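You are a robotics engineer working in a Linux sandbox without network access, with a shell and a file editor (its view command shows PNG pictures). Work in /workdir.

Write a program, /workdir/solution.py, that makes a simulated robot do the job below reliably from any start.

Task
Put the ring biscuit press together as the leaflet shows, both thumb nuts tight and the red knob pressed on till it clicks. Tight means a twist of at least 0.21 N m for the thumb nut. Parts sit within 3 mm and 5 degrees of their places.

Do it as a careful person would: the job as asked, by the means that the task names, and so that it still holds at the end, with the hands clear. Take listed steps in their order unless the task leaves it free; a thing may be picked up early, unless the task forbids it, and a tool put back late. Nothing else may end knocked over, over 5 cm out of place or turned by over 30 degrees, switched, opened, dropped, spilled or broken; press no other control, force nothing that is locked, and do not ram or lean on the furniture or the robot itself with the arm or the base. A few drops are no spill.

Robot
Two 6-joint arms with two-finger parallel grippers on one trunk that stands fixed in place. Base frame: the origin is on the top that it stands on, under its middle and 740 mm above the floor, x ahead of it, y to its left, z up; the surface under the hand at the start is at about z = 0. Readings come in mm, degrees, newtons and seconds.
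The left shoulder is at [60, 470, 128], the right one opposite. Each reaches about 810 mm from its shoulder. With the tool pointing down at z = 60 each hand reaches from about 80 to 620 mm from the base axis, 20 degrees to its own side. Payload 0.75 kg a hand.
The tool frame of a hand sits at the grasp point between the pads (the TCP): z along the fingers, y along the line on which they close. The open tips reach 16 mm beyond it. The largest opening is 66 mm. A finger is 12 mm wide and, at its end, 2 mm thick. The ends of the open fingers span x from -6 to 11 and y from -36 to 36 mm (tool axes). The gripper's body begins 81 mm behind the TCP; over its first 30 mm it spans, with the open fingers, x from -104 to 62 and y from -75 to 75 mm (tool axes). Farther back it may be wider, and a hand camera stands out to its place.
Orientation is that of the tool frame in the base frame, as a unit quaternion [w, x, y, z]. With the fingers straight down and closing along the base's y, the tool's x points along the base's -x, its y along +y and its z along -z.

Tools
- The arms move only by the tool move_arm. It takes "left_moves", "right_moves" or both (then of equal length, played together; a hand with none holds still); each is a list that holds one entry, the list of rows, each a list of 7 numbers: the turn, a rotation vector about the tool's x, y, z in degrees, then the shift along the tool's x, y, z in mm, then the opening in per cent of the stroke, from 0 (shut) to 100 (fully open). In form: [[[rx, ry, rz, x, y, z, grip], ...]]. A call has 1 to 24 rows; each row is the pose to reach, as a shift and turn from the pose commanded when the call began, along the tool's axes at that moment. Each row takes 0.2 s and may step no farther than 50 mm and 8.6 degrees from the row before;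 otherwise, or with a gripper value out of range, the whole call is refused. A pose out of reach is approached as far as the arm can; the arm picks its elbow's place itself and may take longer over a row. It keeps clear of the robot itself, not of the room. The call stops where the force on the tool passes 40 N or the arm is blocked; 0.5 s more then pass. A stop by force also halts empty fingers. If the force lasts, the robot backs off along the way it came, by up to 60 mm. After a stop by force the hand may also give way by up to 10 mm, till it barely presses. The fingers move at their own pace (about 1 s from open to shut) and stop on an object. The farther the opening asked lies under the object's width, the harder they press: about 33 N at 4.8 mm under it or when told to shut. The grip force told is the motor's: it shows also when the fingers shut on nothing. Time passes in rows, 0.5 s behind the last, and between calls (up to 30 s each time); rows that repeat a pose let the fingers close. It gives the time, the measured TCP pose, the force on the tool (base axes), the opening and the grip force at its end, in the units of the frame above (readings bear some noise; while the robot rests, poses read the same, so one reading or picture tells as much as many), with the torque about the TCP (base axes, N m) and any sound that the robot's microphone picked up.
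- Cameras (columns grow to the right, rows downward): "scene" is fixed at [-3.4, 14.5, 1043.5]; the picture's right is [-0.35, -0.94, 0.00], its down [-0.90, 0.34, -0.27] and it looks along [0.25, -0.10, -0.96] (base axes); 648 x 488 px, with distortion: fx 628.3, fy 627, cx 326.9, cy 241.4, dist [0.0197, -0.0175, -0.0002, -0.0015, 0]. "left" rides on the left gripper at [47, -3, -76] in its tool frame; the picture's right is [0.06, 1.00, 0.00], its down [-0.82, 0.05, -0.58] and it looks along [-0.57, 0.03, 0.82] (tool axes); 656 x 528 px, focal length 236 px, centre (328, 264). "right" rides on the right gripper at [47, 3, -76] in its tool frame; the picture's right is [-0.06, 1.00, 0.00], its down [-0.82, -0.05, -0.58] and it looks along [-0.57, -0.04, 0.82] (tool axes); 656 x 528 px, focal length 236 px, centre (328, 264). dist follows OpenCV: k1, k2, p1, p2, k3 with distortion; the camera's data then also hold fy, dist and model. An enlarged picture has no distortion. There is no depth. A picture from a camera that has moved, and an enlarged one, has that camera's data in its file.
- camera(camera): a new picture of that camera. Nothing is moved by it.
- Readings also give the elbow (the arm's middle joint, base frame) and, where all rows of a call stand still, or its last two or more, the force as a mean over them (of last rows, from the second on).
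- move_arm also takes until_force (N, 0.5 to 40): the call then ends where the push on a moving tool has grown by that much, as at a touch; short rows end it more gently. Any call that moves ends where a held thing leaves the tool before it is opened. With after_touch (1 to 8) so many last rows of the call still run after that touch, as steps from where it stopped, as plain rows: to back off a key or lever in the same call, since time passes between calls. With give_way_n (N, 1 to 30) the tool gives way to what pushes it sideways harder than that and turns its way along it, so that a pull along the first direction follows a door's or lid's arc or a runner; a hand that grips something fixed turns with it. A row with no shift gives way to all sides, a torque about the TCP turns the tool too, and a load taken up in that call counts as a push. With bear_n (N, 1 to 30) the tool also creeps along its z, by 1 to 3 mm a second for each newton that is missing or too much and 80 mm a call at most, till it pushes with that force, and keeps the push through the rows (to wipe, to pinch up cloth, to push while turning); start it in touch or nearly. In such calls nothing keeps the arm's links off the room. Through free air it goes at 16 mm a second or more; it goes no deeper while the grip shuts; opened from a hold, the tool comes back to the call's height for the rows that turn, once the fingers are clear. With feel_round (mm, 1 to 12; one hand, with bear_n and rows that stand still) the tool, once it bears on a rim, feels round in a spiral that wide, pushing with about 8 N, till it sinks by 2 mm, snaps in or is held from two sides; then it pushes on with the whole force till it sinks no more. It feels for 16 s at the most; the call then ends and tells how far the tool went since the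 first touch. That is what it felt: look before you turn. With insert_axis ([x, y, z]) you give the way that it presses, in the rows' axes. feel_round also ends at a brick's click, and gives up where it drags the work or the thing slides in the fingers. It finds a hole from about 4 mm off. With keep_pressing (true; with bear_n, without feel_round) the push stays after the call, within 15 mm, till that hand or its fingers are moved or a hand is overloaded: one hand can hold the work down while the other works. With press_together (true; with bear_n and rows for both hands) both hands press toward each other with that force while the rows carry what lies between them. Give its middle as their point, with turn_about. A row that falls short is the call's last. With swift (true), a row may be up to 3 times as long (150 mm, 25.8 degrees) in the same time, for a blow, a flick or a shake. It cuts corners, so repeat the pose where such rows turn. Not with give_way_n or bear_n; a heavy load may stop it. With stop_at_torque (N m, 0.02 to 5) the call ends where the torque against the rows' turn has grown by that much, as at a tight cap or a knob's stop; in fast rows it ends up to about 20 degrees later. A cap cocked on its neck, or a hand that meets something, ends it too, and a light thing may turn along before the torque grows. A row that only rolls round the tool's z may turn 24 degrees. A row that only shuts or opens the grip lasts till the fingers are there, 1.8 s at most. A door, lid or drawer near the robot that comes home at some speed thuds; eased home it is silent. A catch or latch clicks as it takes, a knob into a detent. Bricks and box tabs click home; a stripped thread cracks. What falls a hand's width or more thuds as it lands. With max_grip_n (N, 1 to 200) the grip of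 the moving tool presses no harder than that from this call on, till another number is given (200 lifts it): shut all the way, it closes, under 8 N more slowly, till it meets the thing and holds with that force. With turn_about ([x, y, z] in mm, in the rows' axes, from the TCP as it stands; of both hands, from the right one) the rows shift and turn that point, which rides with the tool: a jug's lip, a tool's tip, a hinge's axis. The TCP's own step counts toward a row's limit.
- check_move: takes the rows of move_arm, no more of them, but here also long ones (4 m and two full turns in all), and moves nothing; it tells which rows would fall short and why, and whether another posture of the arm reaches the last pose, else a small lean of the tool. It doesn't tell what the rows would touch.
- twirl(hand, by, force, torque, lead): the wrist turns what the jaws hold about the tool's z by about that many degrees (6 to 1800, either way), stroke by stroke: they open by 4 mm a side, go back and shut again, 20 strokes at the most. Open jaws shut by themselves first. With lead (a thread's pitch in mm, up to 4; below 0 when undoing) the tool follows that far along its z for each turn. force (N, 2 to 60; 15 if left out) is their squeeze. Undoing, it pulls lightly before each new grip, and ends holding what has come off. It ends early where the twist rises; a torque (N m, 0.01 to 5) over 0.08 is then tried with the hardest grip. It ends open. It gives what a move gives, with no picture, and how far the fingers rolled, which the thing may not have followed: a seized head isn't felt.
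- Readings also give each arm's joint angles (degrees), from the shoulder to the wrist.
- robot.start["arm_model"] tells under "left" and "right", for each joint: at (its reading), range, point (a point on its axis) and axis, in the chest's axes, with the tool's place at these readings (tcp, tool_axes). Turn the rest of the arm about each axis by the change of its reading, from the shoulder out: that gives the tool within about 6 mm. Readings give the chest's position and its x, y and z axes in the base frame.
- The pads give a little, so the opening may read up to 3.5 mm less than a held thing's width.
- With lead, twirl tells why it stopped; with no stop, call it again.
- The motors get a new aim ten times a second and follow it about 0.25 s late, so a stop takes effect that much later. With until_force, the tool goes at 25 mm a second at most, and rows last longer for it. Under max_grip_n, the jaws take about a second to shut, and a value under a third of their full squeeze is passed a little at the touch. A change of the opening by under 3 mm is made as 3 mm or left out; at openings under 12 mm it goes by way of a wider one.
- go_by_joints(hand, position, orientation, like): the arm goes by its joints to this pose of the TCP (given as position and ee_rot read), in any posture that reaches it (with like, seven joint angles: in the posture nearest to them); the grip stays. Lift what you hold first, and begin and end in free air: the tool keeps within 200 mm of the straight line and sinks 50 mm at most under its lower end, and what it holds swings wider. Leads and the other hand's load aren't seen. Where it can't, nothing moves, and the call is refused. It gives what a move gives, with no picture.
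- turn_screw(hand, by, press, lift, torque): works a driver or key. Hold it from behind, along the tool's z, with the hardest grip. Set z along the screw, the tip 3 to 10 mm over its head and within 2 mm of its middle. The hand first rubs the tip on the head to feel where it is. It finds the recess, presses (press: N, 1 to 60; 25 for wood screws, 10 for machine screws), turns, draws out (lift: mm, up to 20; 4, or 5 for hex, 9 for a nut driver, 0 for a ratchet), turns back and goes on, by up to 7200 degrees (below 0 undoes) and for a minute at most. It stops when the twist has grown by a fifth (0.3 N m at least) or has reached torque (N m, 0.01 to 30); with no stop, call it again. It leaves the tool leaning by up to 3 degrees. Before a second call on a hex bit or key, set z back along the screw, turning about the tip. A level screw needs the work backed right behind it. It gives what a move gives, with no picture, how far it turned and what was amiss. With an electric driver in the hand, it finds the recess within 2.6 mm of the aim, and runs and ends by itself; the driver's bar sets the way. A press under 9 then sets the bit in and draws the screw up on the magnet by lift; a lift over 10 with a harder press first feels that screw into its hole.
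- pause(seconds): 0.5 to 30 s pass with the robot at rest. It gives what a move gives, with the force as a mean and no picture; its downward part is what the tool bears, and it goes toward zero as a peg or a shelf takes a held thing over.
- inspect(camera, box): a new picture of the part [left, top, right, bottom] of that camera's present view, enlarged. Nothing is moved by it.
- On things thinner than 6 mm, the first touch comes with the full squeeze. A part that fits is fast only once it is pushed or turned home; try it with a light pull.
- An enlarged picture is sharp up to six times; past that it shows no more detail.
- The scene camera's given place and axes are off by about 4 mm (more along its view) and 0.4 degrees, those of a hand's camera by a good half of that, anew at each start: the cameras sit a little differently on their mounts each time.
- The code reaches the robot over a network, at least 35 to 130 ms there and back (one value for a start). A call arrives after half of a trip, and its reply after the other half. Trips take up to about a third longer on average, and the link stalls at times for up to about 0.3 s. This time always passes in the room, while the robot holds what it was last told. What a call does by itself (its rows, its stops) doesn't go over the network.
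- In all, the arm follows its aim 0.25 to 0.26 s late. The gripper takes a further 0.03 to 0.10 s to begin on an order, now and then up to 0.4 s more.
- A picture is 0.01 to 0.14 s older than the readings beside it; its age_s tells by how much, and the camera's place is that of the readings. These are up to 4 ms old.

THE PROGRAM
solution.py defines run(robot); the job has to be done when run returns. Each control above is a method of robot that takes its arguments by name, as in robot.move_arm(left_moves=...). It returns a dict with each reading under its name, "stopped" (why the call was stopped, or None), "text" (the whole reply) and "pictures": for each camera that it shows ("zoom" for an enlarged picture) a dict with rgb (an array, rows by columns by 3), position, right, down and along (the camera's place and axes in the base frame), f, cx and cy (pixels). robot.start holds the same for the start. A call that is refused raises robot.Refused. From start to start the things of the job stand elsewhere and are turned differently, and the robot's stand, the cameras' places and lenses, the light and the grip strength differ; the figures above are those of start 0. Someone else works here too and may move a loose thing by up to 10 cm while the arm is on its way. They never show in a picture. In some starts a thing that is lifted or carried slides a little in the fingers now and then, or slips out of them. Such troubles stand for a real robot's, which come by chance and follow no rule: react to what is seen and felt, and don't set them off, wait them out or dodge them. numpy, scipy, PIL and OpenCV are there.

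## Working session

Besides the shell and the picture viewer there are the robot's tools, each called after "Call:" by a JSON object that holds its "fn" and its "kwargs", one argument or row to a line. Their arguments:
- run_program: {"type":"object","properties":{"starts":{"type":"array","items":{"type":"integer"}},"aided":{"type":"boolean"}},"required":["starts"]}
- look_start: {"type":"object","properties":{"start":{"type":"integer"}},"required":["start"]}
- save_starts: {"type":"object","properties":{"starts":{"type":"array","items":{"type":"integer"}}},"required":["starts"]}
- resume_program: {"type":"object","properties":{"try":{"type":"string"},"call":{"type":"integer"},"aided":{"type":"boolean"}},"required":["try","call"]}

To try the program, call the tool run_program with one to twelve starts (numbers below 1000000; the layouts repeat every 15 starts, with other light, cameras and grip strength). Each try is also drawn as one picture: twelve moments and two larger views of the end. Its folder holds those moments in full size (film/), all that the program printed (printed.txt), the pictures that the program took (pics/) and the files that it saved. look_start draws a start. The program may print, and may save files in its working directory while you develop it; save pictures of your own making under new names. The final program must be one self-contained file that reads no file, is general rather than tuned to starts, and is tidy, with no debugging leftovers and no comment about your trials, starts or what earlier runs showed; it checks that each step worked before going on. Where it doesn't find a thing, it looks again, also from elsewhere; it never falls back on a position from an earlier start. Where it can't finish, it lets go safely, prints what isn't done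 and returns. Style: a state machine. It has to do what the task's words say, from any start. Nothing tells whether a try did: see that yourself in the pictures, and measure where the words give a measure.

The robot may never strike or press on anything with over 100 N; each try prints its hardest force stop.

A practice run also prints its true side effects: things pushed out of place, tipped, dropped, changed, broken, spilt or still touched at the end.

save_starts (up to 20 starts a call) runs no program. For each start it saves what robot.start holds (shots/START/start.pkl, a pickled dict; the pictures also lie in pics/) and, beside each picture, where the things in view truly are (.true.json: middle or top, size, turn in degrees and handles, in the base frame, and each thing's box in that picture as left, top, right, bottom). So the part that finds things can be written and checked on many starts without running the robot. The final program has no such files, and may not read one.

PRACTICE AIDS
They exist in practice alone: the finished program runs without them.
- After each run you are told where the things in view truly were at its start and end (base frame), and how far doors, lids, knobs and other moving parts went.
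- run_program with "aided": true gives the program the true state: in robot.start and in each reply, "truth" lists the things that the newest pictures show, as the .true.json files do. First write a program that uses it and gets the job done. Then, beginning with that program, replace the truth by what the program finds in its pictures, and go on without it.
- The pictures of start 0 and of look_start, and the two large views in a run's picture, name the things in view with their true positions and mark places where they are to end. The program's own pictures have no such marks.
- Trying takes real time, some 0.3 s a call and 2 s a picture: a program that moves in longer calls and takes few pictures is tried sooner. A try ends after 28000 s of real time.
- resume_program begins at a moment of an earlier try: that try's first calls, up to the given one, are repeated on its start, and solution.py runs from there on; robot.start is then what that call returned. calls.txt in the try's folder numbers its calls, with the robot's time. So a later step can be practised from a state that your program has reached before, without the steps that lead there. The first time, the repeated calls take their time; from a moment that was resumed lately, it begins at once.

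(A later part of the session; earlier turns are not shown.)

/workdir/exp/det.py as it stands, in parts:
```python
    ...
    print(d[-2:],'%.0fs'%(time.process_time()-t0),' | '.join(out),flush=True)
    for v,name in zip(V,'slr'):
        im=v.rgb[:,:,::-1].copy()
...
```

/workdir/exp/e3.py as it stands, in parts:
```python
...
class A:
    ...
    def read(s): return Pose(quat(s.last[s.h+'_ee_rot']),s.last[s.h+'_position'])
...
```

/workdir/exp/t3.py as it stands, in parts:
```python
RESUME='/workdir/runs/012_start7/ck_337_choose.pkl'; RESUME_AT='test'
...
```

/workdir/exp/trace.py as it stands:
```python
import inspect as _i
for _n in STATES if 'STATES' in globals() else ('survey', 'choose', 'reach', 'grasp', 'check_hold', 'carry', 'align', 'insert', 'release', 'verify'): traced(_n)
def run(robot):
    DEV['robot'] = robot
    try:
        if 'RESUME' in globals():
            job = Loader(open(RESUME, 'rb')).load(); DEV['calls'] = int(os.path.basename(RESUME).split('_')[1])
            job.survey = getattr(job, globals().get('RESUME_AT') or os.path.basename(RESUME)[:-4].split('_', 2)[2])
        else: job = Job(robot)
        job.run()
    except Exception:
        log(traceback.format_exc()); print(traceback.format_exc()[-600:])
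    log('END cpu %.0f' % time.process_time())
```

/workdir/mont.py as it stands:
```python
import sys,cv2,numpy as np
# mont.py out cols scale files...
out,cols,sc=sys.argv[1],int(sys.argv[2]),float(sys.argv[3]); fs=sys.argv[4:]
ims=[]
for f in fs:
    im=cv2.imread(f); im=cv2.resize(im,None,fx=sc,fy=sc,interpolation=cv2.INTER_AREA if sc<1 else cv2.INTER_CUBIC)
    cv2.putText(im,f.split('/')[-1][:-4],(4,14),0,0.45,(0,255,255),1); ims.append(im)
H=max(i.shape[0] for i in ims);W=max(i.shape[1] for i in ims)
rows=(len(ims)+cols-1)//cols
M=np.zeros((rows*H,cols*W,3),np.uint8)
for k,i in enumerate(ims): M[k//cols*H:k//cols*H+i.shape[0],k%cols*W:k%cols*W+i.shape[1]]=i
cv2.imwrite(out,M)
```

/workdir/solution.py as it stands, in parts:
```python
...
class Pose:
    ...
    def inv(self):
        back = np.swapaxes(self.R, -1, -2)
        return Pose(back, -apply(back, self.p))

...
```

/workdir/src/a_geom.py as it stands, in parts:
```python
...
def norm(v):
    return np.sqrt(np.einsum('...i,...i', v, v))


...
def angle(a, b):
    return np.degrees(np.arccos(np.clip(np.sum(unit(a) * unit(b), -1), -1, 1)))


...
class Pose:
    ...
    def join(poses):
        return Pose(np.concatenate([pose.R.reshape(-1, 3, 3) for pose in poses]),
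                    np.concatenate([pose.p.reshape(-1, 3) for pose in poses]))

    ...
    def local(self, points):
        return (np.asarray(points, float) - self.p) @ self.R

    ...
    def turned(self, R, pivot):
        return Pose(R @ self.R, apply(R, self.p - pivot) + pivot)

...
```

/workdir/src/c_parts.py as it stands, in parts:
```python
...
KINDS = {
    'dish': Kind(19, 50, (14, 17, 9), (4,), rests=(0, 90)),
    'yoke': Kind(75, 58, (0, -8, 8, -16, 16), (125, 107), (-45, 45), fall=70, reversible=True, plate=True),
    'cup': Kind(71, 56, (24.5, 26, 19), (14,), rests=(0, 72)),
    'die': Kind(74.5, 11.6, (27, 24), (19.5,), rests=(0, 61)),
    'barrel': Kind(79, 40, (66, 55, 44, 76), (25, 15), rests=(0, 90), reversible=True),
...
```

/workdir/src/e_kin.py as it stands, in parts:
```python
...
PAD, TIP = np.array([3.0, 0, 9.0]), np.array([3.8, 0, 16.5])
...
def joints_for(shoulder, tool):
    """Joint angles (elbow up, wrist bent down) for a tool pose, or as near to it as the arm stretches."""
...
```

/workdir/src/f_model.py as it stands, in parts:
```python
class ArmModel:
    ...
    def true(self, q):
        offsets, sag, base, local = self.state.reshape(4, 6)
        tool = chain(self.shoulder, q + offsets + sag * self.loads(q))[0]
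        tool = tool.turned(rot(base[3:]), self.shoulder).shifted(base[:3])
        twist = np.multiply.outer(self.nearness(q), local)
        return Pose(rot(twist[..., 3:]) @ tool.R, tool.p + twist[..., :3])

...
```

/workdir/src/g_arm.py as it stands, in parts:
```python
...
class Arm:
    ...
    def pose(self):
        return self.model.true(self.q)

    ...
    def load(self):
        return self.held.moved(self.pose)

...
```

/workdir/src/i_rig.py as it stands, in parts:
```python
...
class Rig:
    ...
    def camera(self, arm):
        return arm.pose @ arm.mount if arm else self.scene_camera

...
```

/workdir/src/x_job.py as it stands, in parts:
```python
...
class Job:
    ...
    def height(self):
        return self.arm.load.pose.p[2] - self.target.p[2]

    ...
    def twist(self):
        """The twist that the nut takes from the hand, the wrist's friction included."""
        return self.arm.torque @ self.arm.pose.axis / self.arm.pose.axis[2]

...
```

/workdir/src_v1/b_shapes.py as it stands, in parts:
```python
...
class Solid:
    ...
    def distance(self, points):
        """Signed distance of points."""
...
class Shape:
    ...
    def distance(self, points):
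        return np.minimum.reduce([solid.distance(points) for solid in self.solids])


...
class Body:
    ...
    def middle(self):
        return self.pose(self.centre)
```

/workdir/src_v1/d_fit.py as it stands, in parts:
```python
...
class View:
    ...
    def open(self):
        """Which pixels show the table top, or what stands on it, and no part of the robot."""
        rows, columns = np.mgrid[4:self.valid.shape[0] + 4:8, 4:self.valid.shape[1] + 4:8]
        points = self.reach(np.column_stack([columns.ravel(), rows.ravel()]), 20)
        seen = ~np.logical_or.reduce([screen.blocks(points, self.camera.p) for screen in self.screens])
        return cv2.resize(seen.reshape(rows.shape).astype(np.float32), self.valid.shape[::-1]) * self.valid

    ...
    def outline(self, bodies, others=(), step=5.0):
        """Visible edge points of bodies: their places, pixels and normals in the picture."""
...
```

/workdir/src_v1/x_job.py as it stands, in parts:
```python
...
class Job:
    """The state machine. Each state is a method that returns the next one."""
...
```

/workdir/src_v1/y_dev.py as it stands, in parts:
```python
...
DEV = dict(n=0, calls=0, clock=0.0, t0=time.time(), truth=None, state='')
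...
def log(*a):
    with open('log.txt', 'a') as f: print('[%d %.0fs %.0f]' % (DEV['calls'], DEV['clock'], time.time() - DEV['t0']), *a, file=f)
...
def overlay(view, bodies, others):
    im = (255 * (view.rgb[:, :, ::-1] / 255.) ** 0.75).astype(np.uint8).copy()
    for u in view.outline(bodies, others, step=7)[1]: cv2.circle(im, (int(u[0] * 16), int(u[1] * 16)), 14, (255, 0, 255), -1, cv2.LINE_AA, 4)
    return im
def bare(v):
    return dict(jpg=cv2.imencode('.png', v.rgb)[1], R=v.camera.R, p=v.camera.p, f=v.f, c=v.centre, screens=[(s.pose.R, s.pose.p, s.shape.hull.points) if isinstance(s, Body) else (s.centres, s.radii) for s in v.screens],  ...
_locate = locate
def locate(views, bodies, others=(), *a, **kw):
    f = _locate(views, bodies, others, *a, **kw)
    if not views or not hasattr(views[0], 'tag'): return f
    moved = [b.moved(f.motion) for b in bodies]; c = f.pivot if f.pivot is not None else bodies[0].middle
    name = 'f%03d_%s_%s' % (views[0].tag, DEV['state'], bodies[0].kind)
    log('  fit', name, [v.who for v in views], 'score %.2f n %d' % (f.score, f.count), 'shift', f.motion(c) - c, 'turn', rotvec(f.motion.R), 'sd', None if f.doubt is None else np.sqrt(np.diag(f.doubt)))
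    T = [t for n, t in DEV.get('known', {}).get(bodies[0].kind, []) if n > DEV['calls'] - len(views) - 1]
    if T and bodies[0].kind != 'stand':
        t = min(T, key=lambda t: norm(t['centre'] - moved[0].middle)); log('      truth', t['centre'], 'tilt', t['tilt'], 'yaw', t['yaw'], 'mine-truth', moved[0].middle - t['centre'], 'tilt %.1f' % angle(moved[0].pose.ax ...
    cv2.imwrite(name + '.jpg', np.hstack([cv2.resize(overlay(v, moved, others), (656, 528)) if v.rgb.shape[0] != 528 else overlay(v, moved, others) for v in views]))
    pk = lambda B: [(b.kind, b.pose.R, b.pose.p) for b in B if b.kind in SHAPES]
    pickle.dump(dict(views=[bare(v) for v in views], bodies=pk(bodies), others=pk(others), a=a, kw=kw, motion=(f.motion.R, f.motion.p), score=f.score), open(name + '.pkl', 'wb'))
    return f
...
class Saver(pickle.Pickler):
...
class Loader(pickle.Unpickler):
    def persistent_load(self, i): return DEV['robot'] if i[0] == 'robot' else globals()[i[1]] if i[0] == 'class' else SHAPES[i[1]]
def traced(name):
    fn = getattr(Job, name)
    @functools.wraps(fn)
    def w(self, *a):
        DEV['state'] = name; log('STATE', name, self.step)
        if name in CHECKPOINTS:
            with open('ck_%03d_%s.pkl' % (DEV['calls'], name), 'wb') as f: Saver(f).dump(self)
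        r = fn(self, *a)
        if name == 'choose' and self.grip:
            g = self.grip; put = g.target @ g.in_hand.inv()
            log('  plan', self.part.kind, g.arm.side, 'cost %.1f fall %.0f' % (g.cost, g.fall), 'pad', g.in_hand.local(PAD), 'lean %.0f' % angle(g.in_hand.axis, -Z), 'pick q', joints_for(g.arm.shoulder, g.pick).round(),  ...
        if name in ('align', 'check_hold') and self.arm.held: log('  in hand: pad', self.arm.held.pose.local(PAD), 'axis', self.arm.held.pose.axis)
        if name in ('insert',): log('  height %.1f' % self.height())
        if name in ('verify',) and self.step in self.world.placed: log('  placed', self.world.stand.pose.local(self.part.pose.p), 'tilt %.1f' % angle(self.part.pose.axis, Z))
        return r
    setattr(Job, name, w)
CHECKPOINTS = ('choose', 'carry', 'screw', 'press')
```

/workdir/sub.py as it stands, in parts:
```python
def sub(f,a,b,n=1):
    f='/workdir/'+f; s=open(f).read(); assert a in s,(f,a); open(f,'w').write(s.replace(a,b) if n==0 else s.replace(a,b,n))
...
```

```bash
cd /workdir && cat src/b_shapes.py; cat exp/off.py; cat lg.sh; cat sub.py; cat exp/det2.sh; cat src/z_run.py
```

```text
# ---------------------------------------------------------------- shapes

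def slab(start, step, low, high):
    """Where rays start + t * step lie between two bounds, as an interval of t."""
    step = np.where(np.abs(step) < 1e-9, 1e-9, step)
    a, b = (low - start) / step, (high - start) / step
    return np.minimum(a, b), np.maximum(a, b)


def disc(start, step, centre, radius):
    """Where rays lie within a circle of the xy plane, as an interval of t."""
    ox, oy = start[:, 0] - centre[0], start[:, 1] - centre[1]
    a = step[:, 0] ** 2 + step[:, 1] ** 2 + 1e-12
    b = (ox * step[:, 0] + oy * step[:, 1]) / a
    square = b * b - (ox * ox + oy * oy - radius * radius) / a
    root = np.sqrt(np.maximum(square, 0))
    return np.where(square > 0, -b - root, np.inf), np.where(square > 0, -b + root, -np.inf)


def line_points(a, b, out, spacing):
    count = max(int(norm(b - a) / spacing), 1)
    points = a + np.outer((np.arange(count) + 0.5) / count, b - a)
    return points, np.tile(unit(b - a), (count, 1)), np.tile(out, (count, 1))


class Solid:
    """An upright prism: a disc (size is its radius) or a rectangle (size: half sides), with round holes."""

    def __init__(self, size, low, high, centre=(0, 0), holes=()):
        self.size, self.low, self.high = size, low, high
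        self.centre, self.holes = np.array(centre, float), holes
        self.round = np.isscalar(size)

    def rims(self, spare):
        """Points round both ends, so much outside."""
        ring = level(np.arange(16) * 22.5)[:, :2] if self.round else np.array([(1, 1), (1, -1), (-1, -1), (-1, 1)])
        return np.array([(*(self.centre + (self.size + spare) * way), z) for way in ring
                         for z in (self.low - spare, self.high + spare)])

    def blocks(self, start, step):
        near, far = slab(start[:, 2], step[:, 2], self.low, self.high)
        spans = [disc(start, step, self.centre, self.size)] if self.round else [
            slab(start[:, i] - self.centre[i], step[:, i], -self.size[i], self.size[i]) for i in (0, 1)]
        for a, b in spans + [(0.0, 1.0)]:
            near, far = np.maximum(near, a), np.minimum(far, b)
        hit = near < far
        for centre, radius in self.holes:
            a, b = disc(start, step, centre, radius)
            hit &= ~((a <= near) & (b >= far))
        return hit

    def distance(self, points):
        """Signed distance of points."""
        aside = points[..., :2] - self.centre
        up = np.maximum(self.low - points[..., 2], points[..., 2] - self.high)
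        if self.round:
            sides = [np.hypot(aside[..., 0], aside[..., 1]) - self.size, up]
        else:
            sides = [np.abs(aside[..., 0]) - self.size[0], np.abs(aside[..., 1]) - self.size[1], up]
        for centre, radius in self.holes:
            sides[0] = np.maximum(sides[0], radius - norm(points[..., :2] - centre))
        return np.sqrt(sum(np.maximum(s, 0) ** 2 for s in sides)) + np.minimum(np.maximum.reduce(sides), 0)


class Shape:
    """The solids of a thing and the edges that it shows in a picture."""

    def __init__(self):
        self.solids, self.rings, self.walls, self.lines, self.fillets = [], [], [], [], []
        self.low, self.high = np.full(3, np.inf), np.full(3, -np.inf)

    def add(self, solid):
        self.solids.append(solid)
        self.low = np.minimum(self.low, [*(solid.centre - solid.size), solid.low])
        self.high = np.maximum(self.high, [*(solid.centre + solid.size), solid.high])

    def turned(self, profile, centre=(0, 0), smooth=()):
        """Add a turned body. The (radius, z) profile runs out along the bottom, up the outside and back in.
        The corners listed in smooth show only where they are the outline."""
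        points = np.array(profile, float)
        for i, point in enumerate(points):
            before, after = points[i - 1], points[(i + 1) % len(points)]
            normals = [unit([d[1], -d[0]]) for d in (point - before, after - point)]
            if point[0] > 0:
                self.rings.append((centre, point, normals, i in smooth))
            if normals[1][0] > 0.05:
                self.walls.append((centre, point, after, normals[1]))
        heights = np.unique(points[:, 1])
        for low, high in zip(heights, heights[1:]):
            radii = sorted(min(np.interp([low, high], *np.array(sorted([a[::-1], b[::-1]], key=tuple)).T))
                           for a, b in zip(points, np.roll(points, -1, 0))
                           if min(a[1], b[1]) <= low and max(a[1], b[1]) >= high)
            holes = [(centre, radii[0])] if radii[0] > 0 else []
            self.add(Solid(radii[-1], low, high, centre, holes))
        return self

    def plate(self, length, width, height, holes=(), fillet=0.0, feet=0.0):
        """Add a plate that stands on z = 0; holes are (x, radius) along its middle line."""
        half, middle = np.array([length, width, height - feet]) / 2, Z * (height + feet) / 2
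        for along in range(3):
            i, j = [k for k in range(3) if k != along]
            for a, b in ((1, 1), (1, -1), (-1, 1), (-1, -1)):
                first, second, reach = np.eye(3)[i] * a, np.eye(3)[j] * b, np.eye(3)[along] * (half - fillet)
                at = middle + (first + second) * (half - fillet)
                (self.fillets if fillet else self.lines).append((at - reach, at + reach, first, second, fillet))
        for x, radius in holes:
            for z, face in ((0, -1), (height, 1)):
                self.rings.append(((x, 0), np.array([radius, z]), [np.array([-1, 0]), np.array([0, face])], False))
        shave = 0.3 * fillet
        self.add(Solid(half[:2] - shave, 0, height - shave, holes=[((x, 0), r) for x, r in holes]))
        return self

    def edges(self, eye, spacing):
        """Points on the edges that face an eye, with their tangents and the directions out of the solid."""
        found = []
        for centre, (radius, z), normals, smooth in self.rings:
            count = max(int(2 * np.pi * radius / spacing), 10)
            turn = (np.arange(count) + 0.5) * 2 * np.pi / count
            radial = np.stack([np.cos(turn), np.sin(turn), 0 * turn], 1)
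            points = radial * radius + [centre[0], centre[1], z]
            faces = [radial * n[0] + Z * n[1] for n in normals]
            front = [np.sum(face * (eye - points), 1) > 0 for face in faces]
            keep = front[0] ^ front[1] if smooth else front[0] | front[1]
            tangents = np.stack([-radial[:, 1], radial[:, 0], 0 * turn], 1)
            found.append((points[keep], tangents[keep], unit(faces[0] + faces[1])[keep]))
        for centre, a, b, normal in self.walls:
            to_eye = eye - [centre[0], centre[1], a[1]]
            cosine = (a[0] - to_eye[2] * normal[1] / normal[0]) / max(np.hypot(*to_eye[:2]), 1e-6)
            if abs(cosine) < 1:
                for side in (1, -1):
                    radial = level(heading(to_eye) + side * np.degrees(np.arccos(cosine)))
                    ends = [radial * r + [centre[0], centre[1], z] for r, z in (a, b)]
                    found.append(line_points(*ends, radial * normal[0] + Z * normal[1], spacing))
        for a, b, first, second, _ in self.lines:
            if max(first @ (eye - a), second @ (eye - a)) > 0:
                found.append(line_points(a, b, unit(first + second), spacing))
        for a, b, first, second, radius in self.fillets:
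            u, v = first @ (eye - a), second @ (eye - a)
            if u * v < 0:
                out = unit(first * abs(v) + second * abs(u))
                found.append(line_points(a + radius * out, b + radius * out, out, spacing))
        return [np.concatenate(part) for part in zip(*found)]

    def blocks(self, start, step):
        return np.logical_or.reduce([solid.blocks(start, step) for solid in self.solids])

    def distance(self, points):
        return np.minimum.reduce([solid.distance(points) for solid in self.solids])


class Hull:
    """A convex shape. Of its outline, only what lies beyond a given z is taken for an edge."""

    def __init__(self, corners, beyond=-np.inf):
        self.hull, self.beyond = ConvexHull(corners), beyond
        self.planes = self.hull.equations
        self.low, self.high = self.hull.min_bound, self.hull.max_bound

    def edges(self, eye, spacing):
        front = self.planes[:, :3] @ eye + self.planes[:, 3] > 0
        found = []
        for face in np.flatnonzero(front):
            for k, beside in enumerate(self.hull.neighbors[face]):
                if not front[beside]:
                    a, b = self.hull.points[np.delete(self.hull.simplices[face], k)]
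                    found.append(line_points(a, b, unit(self.planes[face, :3] + self.planes[beside, :3]), spacing))
        points, tangents, outs = [np.concatenate(part) for part in zip(*found or [np.zeros((3, 0, 3))])]
        keep = points[:, 2] > self.beyond
        return points[keep], tangents[keep], outs[keep]

    def blocks(self, start, step):
        height, rate = start @ self.planes[:, :3].T + self.planes[:, 3], step @ self.planes[:, :3].T
        crossing = -height / np.where(np.abs(rate) < 1e-9, 1e-9, rate)
        near, far = np.where(rate < 0, crossing, 0).max(1), np.where(rate >= 0, crossing, 1).min(1)
        return np.maximum(near, 0) < np.minimum(far, 1)

    def distance(self, points):
        return (points @ self.planes[:, :3].T + self.planes[:, 3]).max(-1)


class Body:
    """A shape at a pose."""

    def __init__(self, kind, pose, shape=None):
        self.kind, self.pose, self.shape = kind, pose, shape or SHAPES[kind]
        self.centre = (self.shape.low + self.shape.high) / 2
        self.radius = norm(self.shape.high - self.centre)

    def at(self, pose):
        return Body(self.kind, pose, self.shape)

    def moved(self, motion):
        return self.at(motion @ self.pose)

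    def blocks(self, points, eye):
        """Which points the body hides from an eye."""
        rays, to_middle = eye - points, self.middle - points
        along = np.clip(np.sum(rays * to_middle, 1) / np.sum(rays * rays, 1), 0, 1)
        hidden = norm(to_middle - rays * along[:, None]) < self.radius
        if hidden.any():
            hidden[hidden] = self.shape.blocks(self.pose.local(points[hidden]), rays[hidden] @ self.pose.R)
        return hidden

    def distance(self, points):
        return self.shape.distance(self.pose.local(points))

    @property
    def middle(self):
        return self.pose(self.centre)


import sys,pickle,json,glob,time
G=globals()
for f in ['a_geom','b_shapes','c_parts','d_fit','d_search','e_kin','f_model','g_arm','h_plan','i_rig']: exec(open('/workdir/src/'+f+'.py').read(),G)
np.set_printoptions(precision=2,suppress=True,linewidth=170)
from scipy.spatial import cKDTree
def mkview(p): return plain_view(p,camera_pose(p))
def unbare(d):
    v=View(cv2.imdecode(d['jpg'],1),Pose(d['R'],d['p']),d['f'],d['c'],[Body('finger',Pose(s[0],s[1]),Hull(s[2])) if len(s)==3 else Balls(*s) for s in d['screens']]); v.tag=d['tag']; v.who=d['who']; return v
def loadfit(path):
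    d=pickle.load(open(path,'rb')); mk=lambda B:[Body(k,Pose(R,p)) for k,R,p in B]
    return [unbare(v) for v in d['views']],mk(d['bodies']),mk(d['others']),Pose(*d['motion']),d
def draw(view,bodies,others=(),sc=1,gamma=0.7,crop=False):
    im=(255*(view.rgb[:,:,::-1]/255.)**gamma).astype(np.uint8)
    if not bodies: return im
    if crop:
        uv=view.outline(bodies,others)[1]
        if len(uv)==0: return im
        lo=np.maximum(uv.min(0)-12,0).astype(int); hi=(uv.max(0)+12).astype(int); im=im[lo[1]:hi[1],lo[0]:hi[0]]; sc=min(crop/im.shape[1],crop*0.8/im.shape[0])
    else: lo=0
    im=cv2.resize(im,None,fx=sc,fy=sc,interpolation=cv2.INTER_CUBIC)
    P,uv,n=view.outline(bodies,others,step=8/sc)
    for u in (uv-lo+0.5)*sc-0.5: cv2.circle(im,(int(u[0]*16),int(u[1]*16)),13,(255,0,255),-1,cv2.LINE_AA,4)
    return im
def grid(ims,cols,path='/workdir/view/m.png'):
    H=max(i.shape[0] for i in ims);W=max(i.shape[1] for i in ims); rows=(len(ims)+cols-1)//cols
    M=np.zeros((rows*H,cols*W,3),np.uint8)
    for k,i in enumerate(ims): M[k//cols*H:k//cols*H+i.shape[0],k%cols*W:k%cols*W+i.shape[1]]=i
    cv2.imwrite(path,M)
def loadpic(path):
    p=json.load(open(path[:-4]+'.json')); p['rgb']=cv2.imread(path)[:,:,::-1].copy(); return p
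def fitdims(obs,make,D,keys,spreads=(3,2,1.5,1,1,1),step=4,doubt=within(5,3)):
    """obs: list of [view, pose, others]; poses free per obs; make(D)->shape"""
    for spread in spreads:
        H=np.eye(len(keys))*0.3; g=np.zeros(len(keys)); S=make(D); alt=[make({**D,k:D[k]+0.02}) for k in keys]; sc=[]
        for o in obs:
            v,pose,oth=o; b=Body('x',pose,S)
            f=refine([v],[b],oth,doubt,b.middle,spreads=(spread,spread)); b=b.moved(f.motion); o[1]=b.pose; sc.append(f.score)
            P,uv,n=v.outline([b],oth,step); off,cl=v.match(uv,n,spread)
            Jp=v.slopes(P,n,b.middle); Jd=np.zeros((len(P),len(keys)))
            for i,S2 in enumerate(alt):
                P2=v.outline([Body('x',b.pose,S2)],oth,step)[0]
                dd,ix=cKDTree(P2).query(P); Jd[:,i]=np.where(dd<0.1,np.sum((P2[ix]-P)*Jp[:,:3],1)/0.02,0)
            w=cl/(1+(off/(0.6*spread))**2)**2
            A=(Jp.T*w)@Jp+np.linalg.inv(doubt); B=(Jp.T*w)@Jd; Ai=np.linalg.inv(A)
            H+=(Jd.T*w)@Jd-B.T@Ai@B; g+=Jd.T@(w*off)-B.T@Ai@(Jp.T@(w*off))
        dx=np.linalg.solve(H,g)
        for k,x in zip(keys,dx): D[k]+=float(np.clip(1.3*x,-1.5,1.5))
    print({k:(round(D[k],2),round(float(s),2)) for k,s in zip(keys,np.sqrt(np.diag(np.linalg.inv(H))))},'scores',np.array(sc))
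#!/bin/bash
# compact log
grep -v -E '    move [lr]|STATE (reach|grasp|check_hold|carry|release|verify|choose|insert)' runs/$1*/log.txt | sed -E 's/ sd \[.*//; s/ +/ /g; s/\[ /[/g; s/ \]/]/g; s/^\[([0-9]+) [0-9]+s [0-9]+\]/\1/' | cut -c1-170
def sub(f,a,b,n=1):
    f='/workdir/'+f; s=open(f).read(); assert a in s,(f,a); open(f,'w').write(s.replace(a,b) if n==0 else s.replace(a,b,n))
def between(f,a,b,new):
    f='/workdir/'+f; s=open(f).read(); i=s.index(a); j=s.index(b,i+1) if b else len(s); open(f,'w').write(s[:i]+new+s[j:])
cd /workdir; export OMP_NUM_THREADS=1 OPENBLAS_NUM_THREADS=1
(python exp/det.py 15 16 17 18 19 20 > /tmp/d1.txt &  python exp/det.py 21 23 24 25 26 28 > /tmp/d2.txt; wait); cat /tmp/d1.txt /tmp/d2.txt
def run(robot):
    Job(robot).run()
```

```bash
cd /workdir && df -h . | tail -1 && du -sh runs && python - <<'E'
from sub import *
s=open('/workdir/src/y_dev.py').read()
i=s.index('def traced(name)')
s=s[:i]+'''def describe(b):
    return '%s %s tilt %.0f' % (b.kind, b.middle.round(), angle(b.pose.axis, Z))
def against_truth(world):
    out = []
    for b in world.bodies:
        T = [t for n, t in DEV.get('known', {}).get(b.kind, [])]
        t = min(T, key=lambda t: norm(t['centre'] - b.middle), default=None)
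        out.append(describe(b) + ('' if t is None or b.kind not in KINDS else ' (e%.0f t%.0f)' % (norm(t['centre'] - b.middle), t.get('tilt', 0))))
    log('  world:', '; '.join(out))
_take_stock = Job.take_stock
def take_stock(self, views):
    _take_stock(self, views); against_truth(self.world)
    for v in views:
        if not hasattr(v, 'tag'): continue
        im = v.rgb[:, :, ::-1].copy()
        for b in self.world.bodies:
            for u in v.outline([b], [o for o in self.world.bodies if o is not b], 4)[1]: cv2.circle(im, (int(u[0]), int(u[1])), 1 + im.shape[1] // 1000, (255, 0, 255), -1)
        cv2.imwrite('stock_%03d_%s.jpg' % (v.tag, v.who), im)
        pickle.dump(bare(v), open('stock_%03d_%s.pkl' % (v.tag, v.who), 'wb'))
Job.take_stock = take_stock
def quietly(fn):
    def w(*a, **kw):
        DEV['quiet'] = DEV.get('quiet', 0) + 1
        try: return fn(*a, **kw)
        finally: DEV['quiet'] -= 1
    return w
_find, _weigh = quietly(find), weigh
def find(views, kind, *a, **kw):
    f = _find(views, kind, *a, **kw)
    log('  find', kind, None if f is None else '%s q %.2f g %.1f %s' % (describe(f.body), f.quality, f.gain, getattr(f.view, 'who', '')))
    return f
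def weigh(views, body, *a, **kw):
    f = (_weigh if len(views) == 1 else quietly(_weigh))(views, body, *a, **kw)
    if not DEV.get('quiet'): log('  weigh', describe(f.body), 'q %.2f g %.1f' % (f.quality, f.gain))
    return f
def traced(name):
    fn = getattr(Job, name)
    @functools.wraps(fn)
    def w(self, *a):
        DEV['state'] = name; log('STATE', name, self.step)
        if name in CHECKPOINTS:
            with open('ck_%03d_%s.pkl' % (DEV['calls'], name), 'wb') as f: Saver(f).dump(self)
        try: r = fn(self, *a)
        except Trouble as e: log('TROUBLE', name, e); raise
        except Exception: log('FAULT', traceback.format_exc()); raise
        if name == 'choose' and r == self.reach:
            g = self.grip; put = g.target @ g.in_hand.inv()
            log('  plan', describe(g.part), g.arm.side, 'seat' if g.goal.seat else 'ASIDE tilt %.0f' % angle(g.target.axis, Z), 'cost %.1f' % g.cost, 'pad', g.in_hand.local(PAD), 'lean %.0f' % angle(g.in_hand.axis, -Z), 'pick q', joints_for(g.arm.shoulder, g.pick).round(), 'put q', joints_for(g.arm.shoulder, put).round(), 'at', g.target.p)
        if name in ('align', 'check_hold') and self.arm.held: log('  in hand: pad', self.arm.held.pose.local(PAD), 'axis', self.arm.held.pose.axis)
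        if name in ('verify',) and self.step in self.world.placed: b = self.world.placed[self.step]; log('  placed', self.world.stand.pose.local(b.pose.p), 'tilt %.1f' % angle(b.pose.axis, Z))
        if name == 'reach_nut': t = self.turning; log('  turning', t.arm.side, 'lean', t.lean, 'first', t.first, 'arc', t.arc)
        if name in ('spin', 'tighten'): log('  turned', self.turned[self.step], 'twist %.2f' % self.twist(), np.array(self.twists))
        return r
    setattr(Job, name, w)
_pass_gate = Job.pass_gate
def pass_gate(self, gate, offset):
    r = _pass_gate(self, gate, offset); log('  gate', gate, 'offset', offset, 'height %.1f' % self.height(), r); return r
Job.pass_gate = pass_gate
'''
s=s.replace("    if not views or not hasattr(views[0], 'tag'): return f","    if not views or not hasattr(views[0], 'tag') or DEV.get('quiet'): return f")
s=s.replace("def bare(v):\n    return dict(jpg=cv2.imencode('.png', v.rgb)[1],","def bare(v):\n    return dict(jpg=cv2.imencode('.jpg', v.rgb, [cv2.IMWRITE_JPEG_QUALITY, 98, cv2.IMWRITE_JPEG_SAMPLING_FACTOR, cv2.IMWRITE_JPEG_SAMPLING_FACTOR_444])[1], valid=cv2.imencode('.png', v.valid)[1],")
s=s.replace("screens=[(s.pose.R, s.pose.p, s.shape.hull.points) if isinstance(s, Body) else (s.centres, s.radii) for s in v.screens]","screens=[(s.pose.R, s.pose.p, s.shape.hull.points) if isinstance(s, Body) else (s.centres, s.radii) for s in v.screens if not any(s is b for b in FIXTURES)]")
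s=s.replace("cv2.resize(overlay(v, moved, others), (656, 528)) if v.rgb.shape[0] != 528 else overlay(v, moved, others)","cv2.resize(overlay(v, moved, others), (int(v.rgb.shape[1] * 528 / v.rgb.shape[0]), 528))")
open('/workdir/src/y_dev.py','w').write(s)
open('/workdir/exp/trace.py','w').write('''CHECKPOINTS = ('choose', 'carry', 'reach_nut', 'press_knob', 'tighten', 'recover', 'survey', 'align')
for _n in 'rise survey search choose tick_off reach inspect_part grasp lift check_hold carry set_aside put_down align insert verify reach_nut spin tighten check_nut press_knob recover finish'.split(): traced(_n)
def run(robot):
    DEV['robot'] = robot
    try:
        if 'RESUME' in globals():
            job = Loader(open(RESUME, 'rb')).load(); DEV['calls'] = int(os.path.basename(RESUME).split('_')[1])
            job.rise = getattr(job, globals().get('RESUME_AT') or os.path.basename(RESUME)[:-4].split('_', 2)[2])
        else: job = Job(robot)
        job.run()
    except Exception:
        log(traceback.format_exc()); print(traceback.format_exc()[-600:])
    log('END cpu %.0f' % time.process_time())
''')
sub('exp/off.py',"for s in d['screens']]); v.tag","for s in d['screens']],cv2.imdecode(d['valid'],0) if 'valid' in d else None); v.screens+=[b for b in FIXTURES if b.distance(v.camera.p)>60]; v.tag")
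sub('exp/det.py',"    for v,name in zip(V,'slr'):","    pickle.dump([(b.kind,b.pose.R,b.pose.p) for b in w.bodies],open('/workdir/worlds/%d.pkl'%(int(d[-2:])%15),'wb'))\n    for v,name in zip(V,'slr'):")
E
mkdir -p worlds; ./build.sh dev && bash exp/det2.sh; python -c "
import json;print(json.load(open('/workdir/shots/0/pics/000_scene.true.json'))['things'][:3])"
```

```text
/dev/vda        252G  2.5G   79G   3% /
782M	runs
15 90s knob:none | plunger:none!! | X-barrel q0.44 g1.0 l e156 t89/0
16 84s 
17 74s 
18 79s 
19 86s X-knob q0.48 g1.5 r e9 t2/19 | barrel q0.58 g1.5 s e13 t90/88
20 72s X-dish q0.60 g3.9 r e486 t121/0 | X-die q0.47 g0.9 s e840 t67/0
21 94s X-leaflet q0.17 g0.7 s e405 t0/0 hid | yoke:none!!
23 87s leaflet q0.45 g1.5 s e9 t0/0 | knob q0.61 g1.5 s e9 t4/0
24 86s X-barrel q0.36 g0.9 s e41 t6/90
25 82s knob q0.61 g1.7 s e8 t4/0 | cup q0.70 g1.0 s e9 t0/0
26 82s yoke q0.21 g0.6 l e17 t1/0 hid
28 73s X-knob q0.53 g1.6 r e2 t43/0 | X-dish q0.63 g3.0 r e320 t121/0 | nut q0.75 g0.8 s e10 t4/0 | X-barrel q0.46 g1.2 s e8 t6/52
[{'name': 'press stand', 'centre': [353.0, -17.0, 100.0], 'size': [190.0, 110.0, 200.0], 'yaw': -3.0, 'tilt': 0, 'foot_top_z': [0.0, 200.0], 'box': [232, 157, 323, 275]}, {'name': 'catch dish', 'centre': [232.0, -221.0, 17.0], 'size': [50.0, 50.0, 18.0], 'yaw': -88.0, 'tilt': 0, 'foot_top_z': [8.0, 26.0], 'box': [397, 223, 428, 254]}, {'name': 'wide yoke', 'centre': [213.0, 261.0, 13.0], 'size': [156.0, 58.0, 10.0], 'yaw': -80.0, 'tilt': 0, 'foot_top_z': [8.0, 18.0], 'box': [94, 308, 194, 387]}]
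```

```bash
cd /workdir && python mont.py view/m.png 2 0.55 /tmp/det_r_20.jpg /tmp/det_r_28.jpg /tmp/det_s_15.jpg /tmp/det_s_24.jpg; python -c "
import cv2
for n in ['r_20','r_28','s_15','s_24']: print(cv2.imread('/tmp/det_%s.jpg'%n).shape)"
```

```text
(528, 1191, 3)
(528, 1151, 3)
(965, 1280, 3)
(966, 1815, 3)
```

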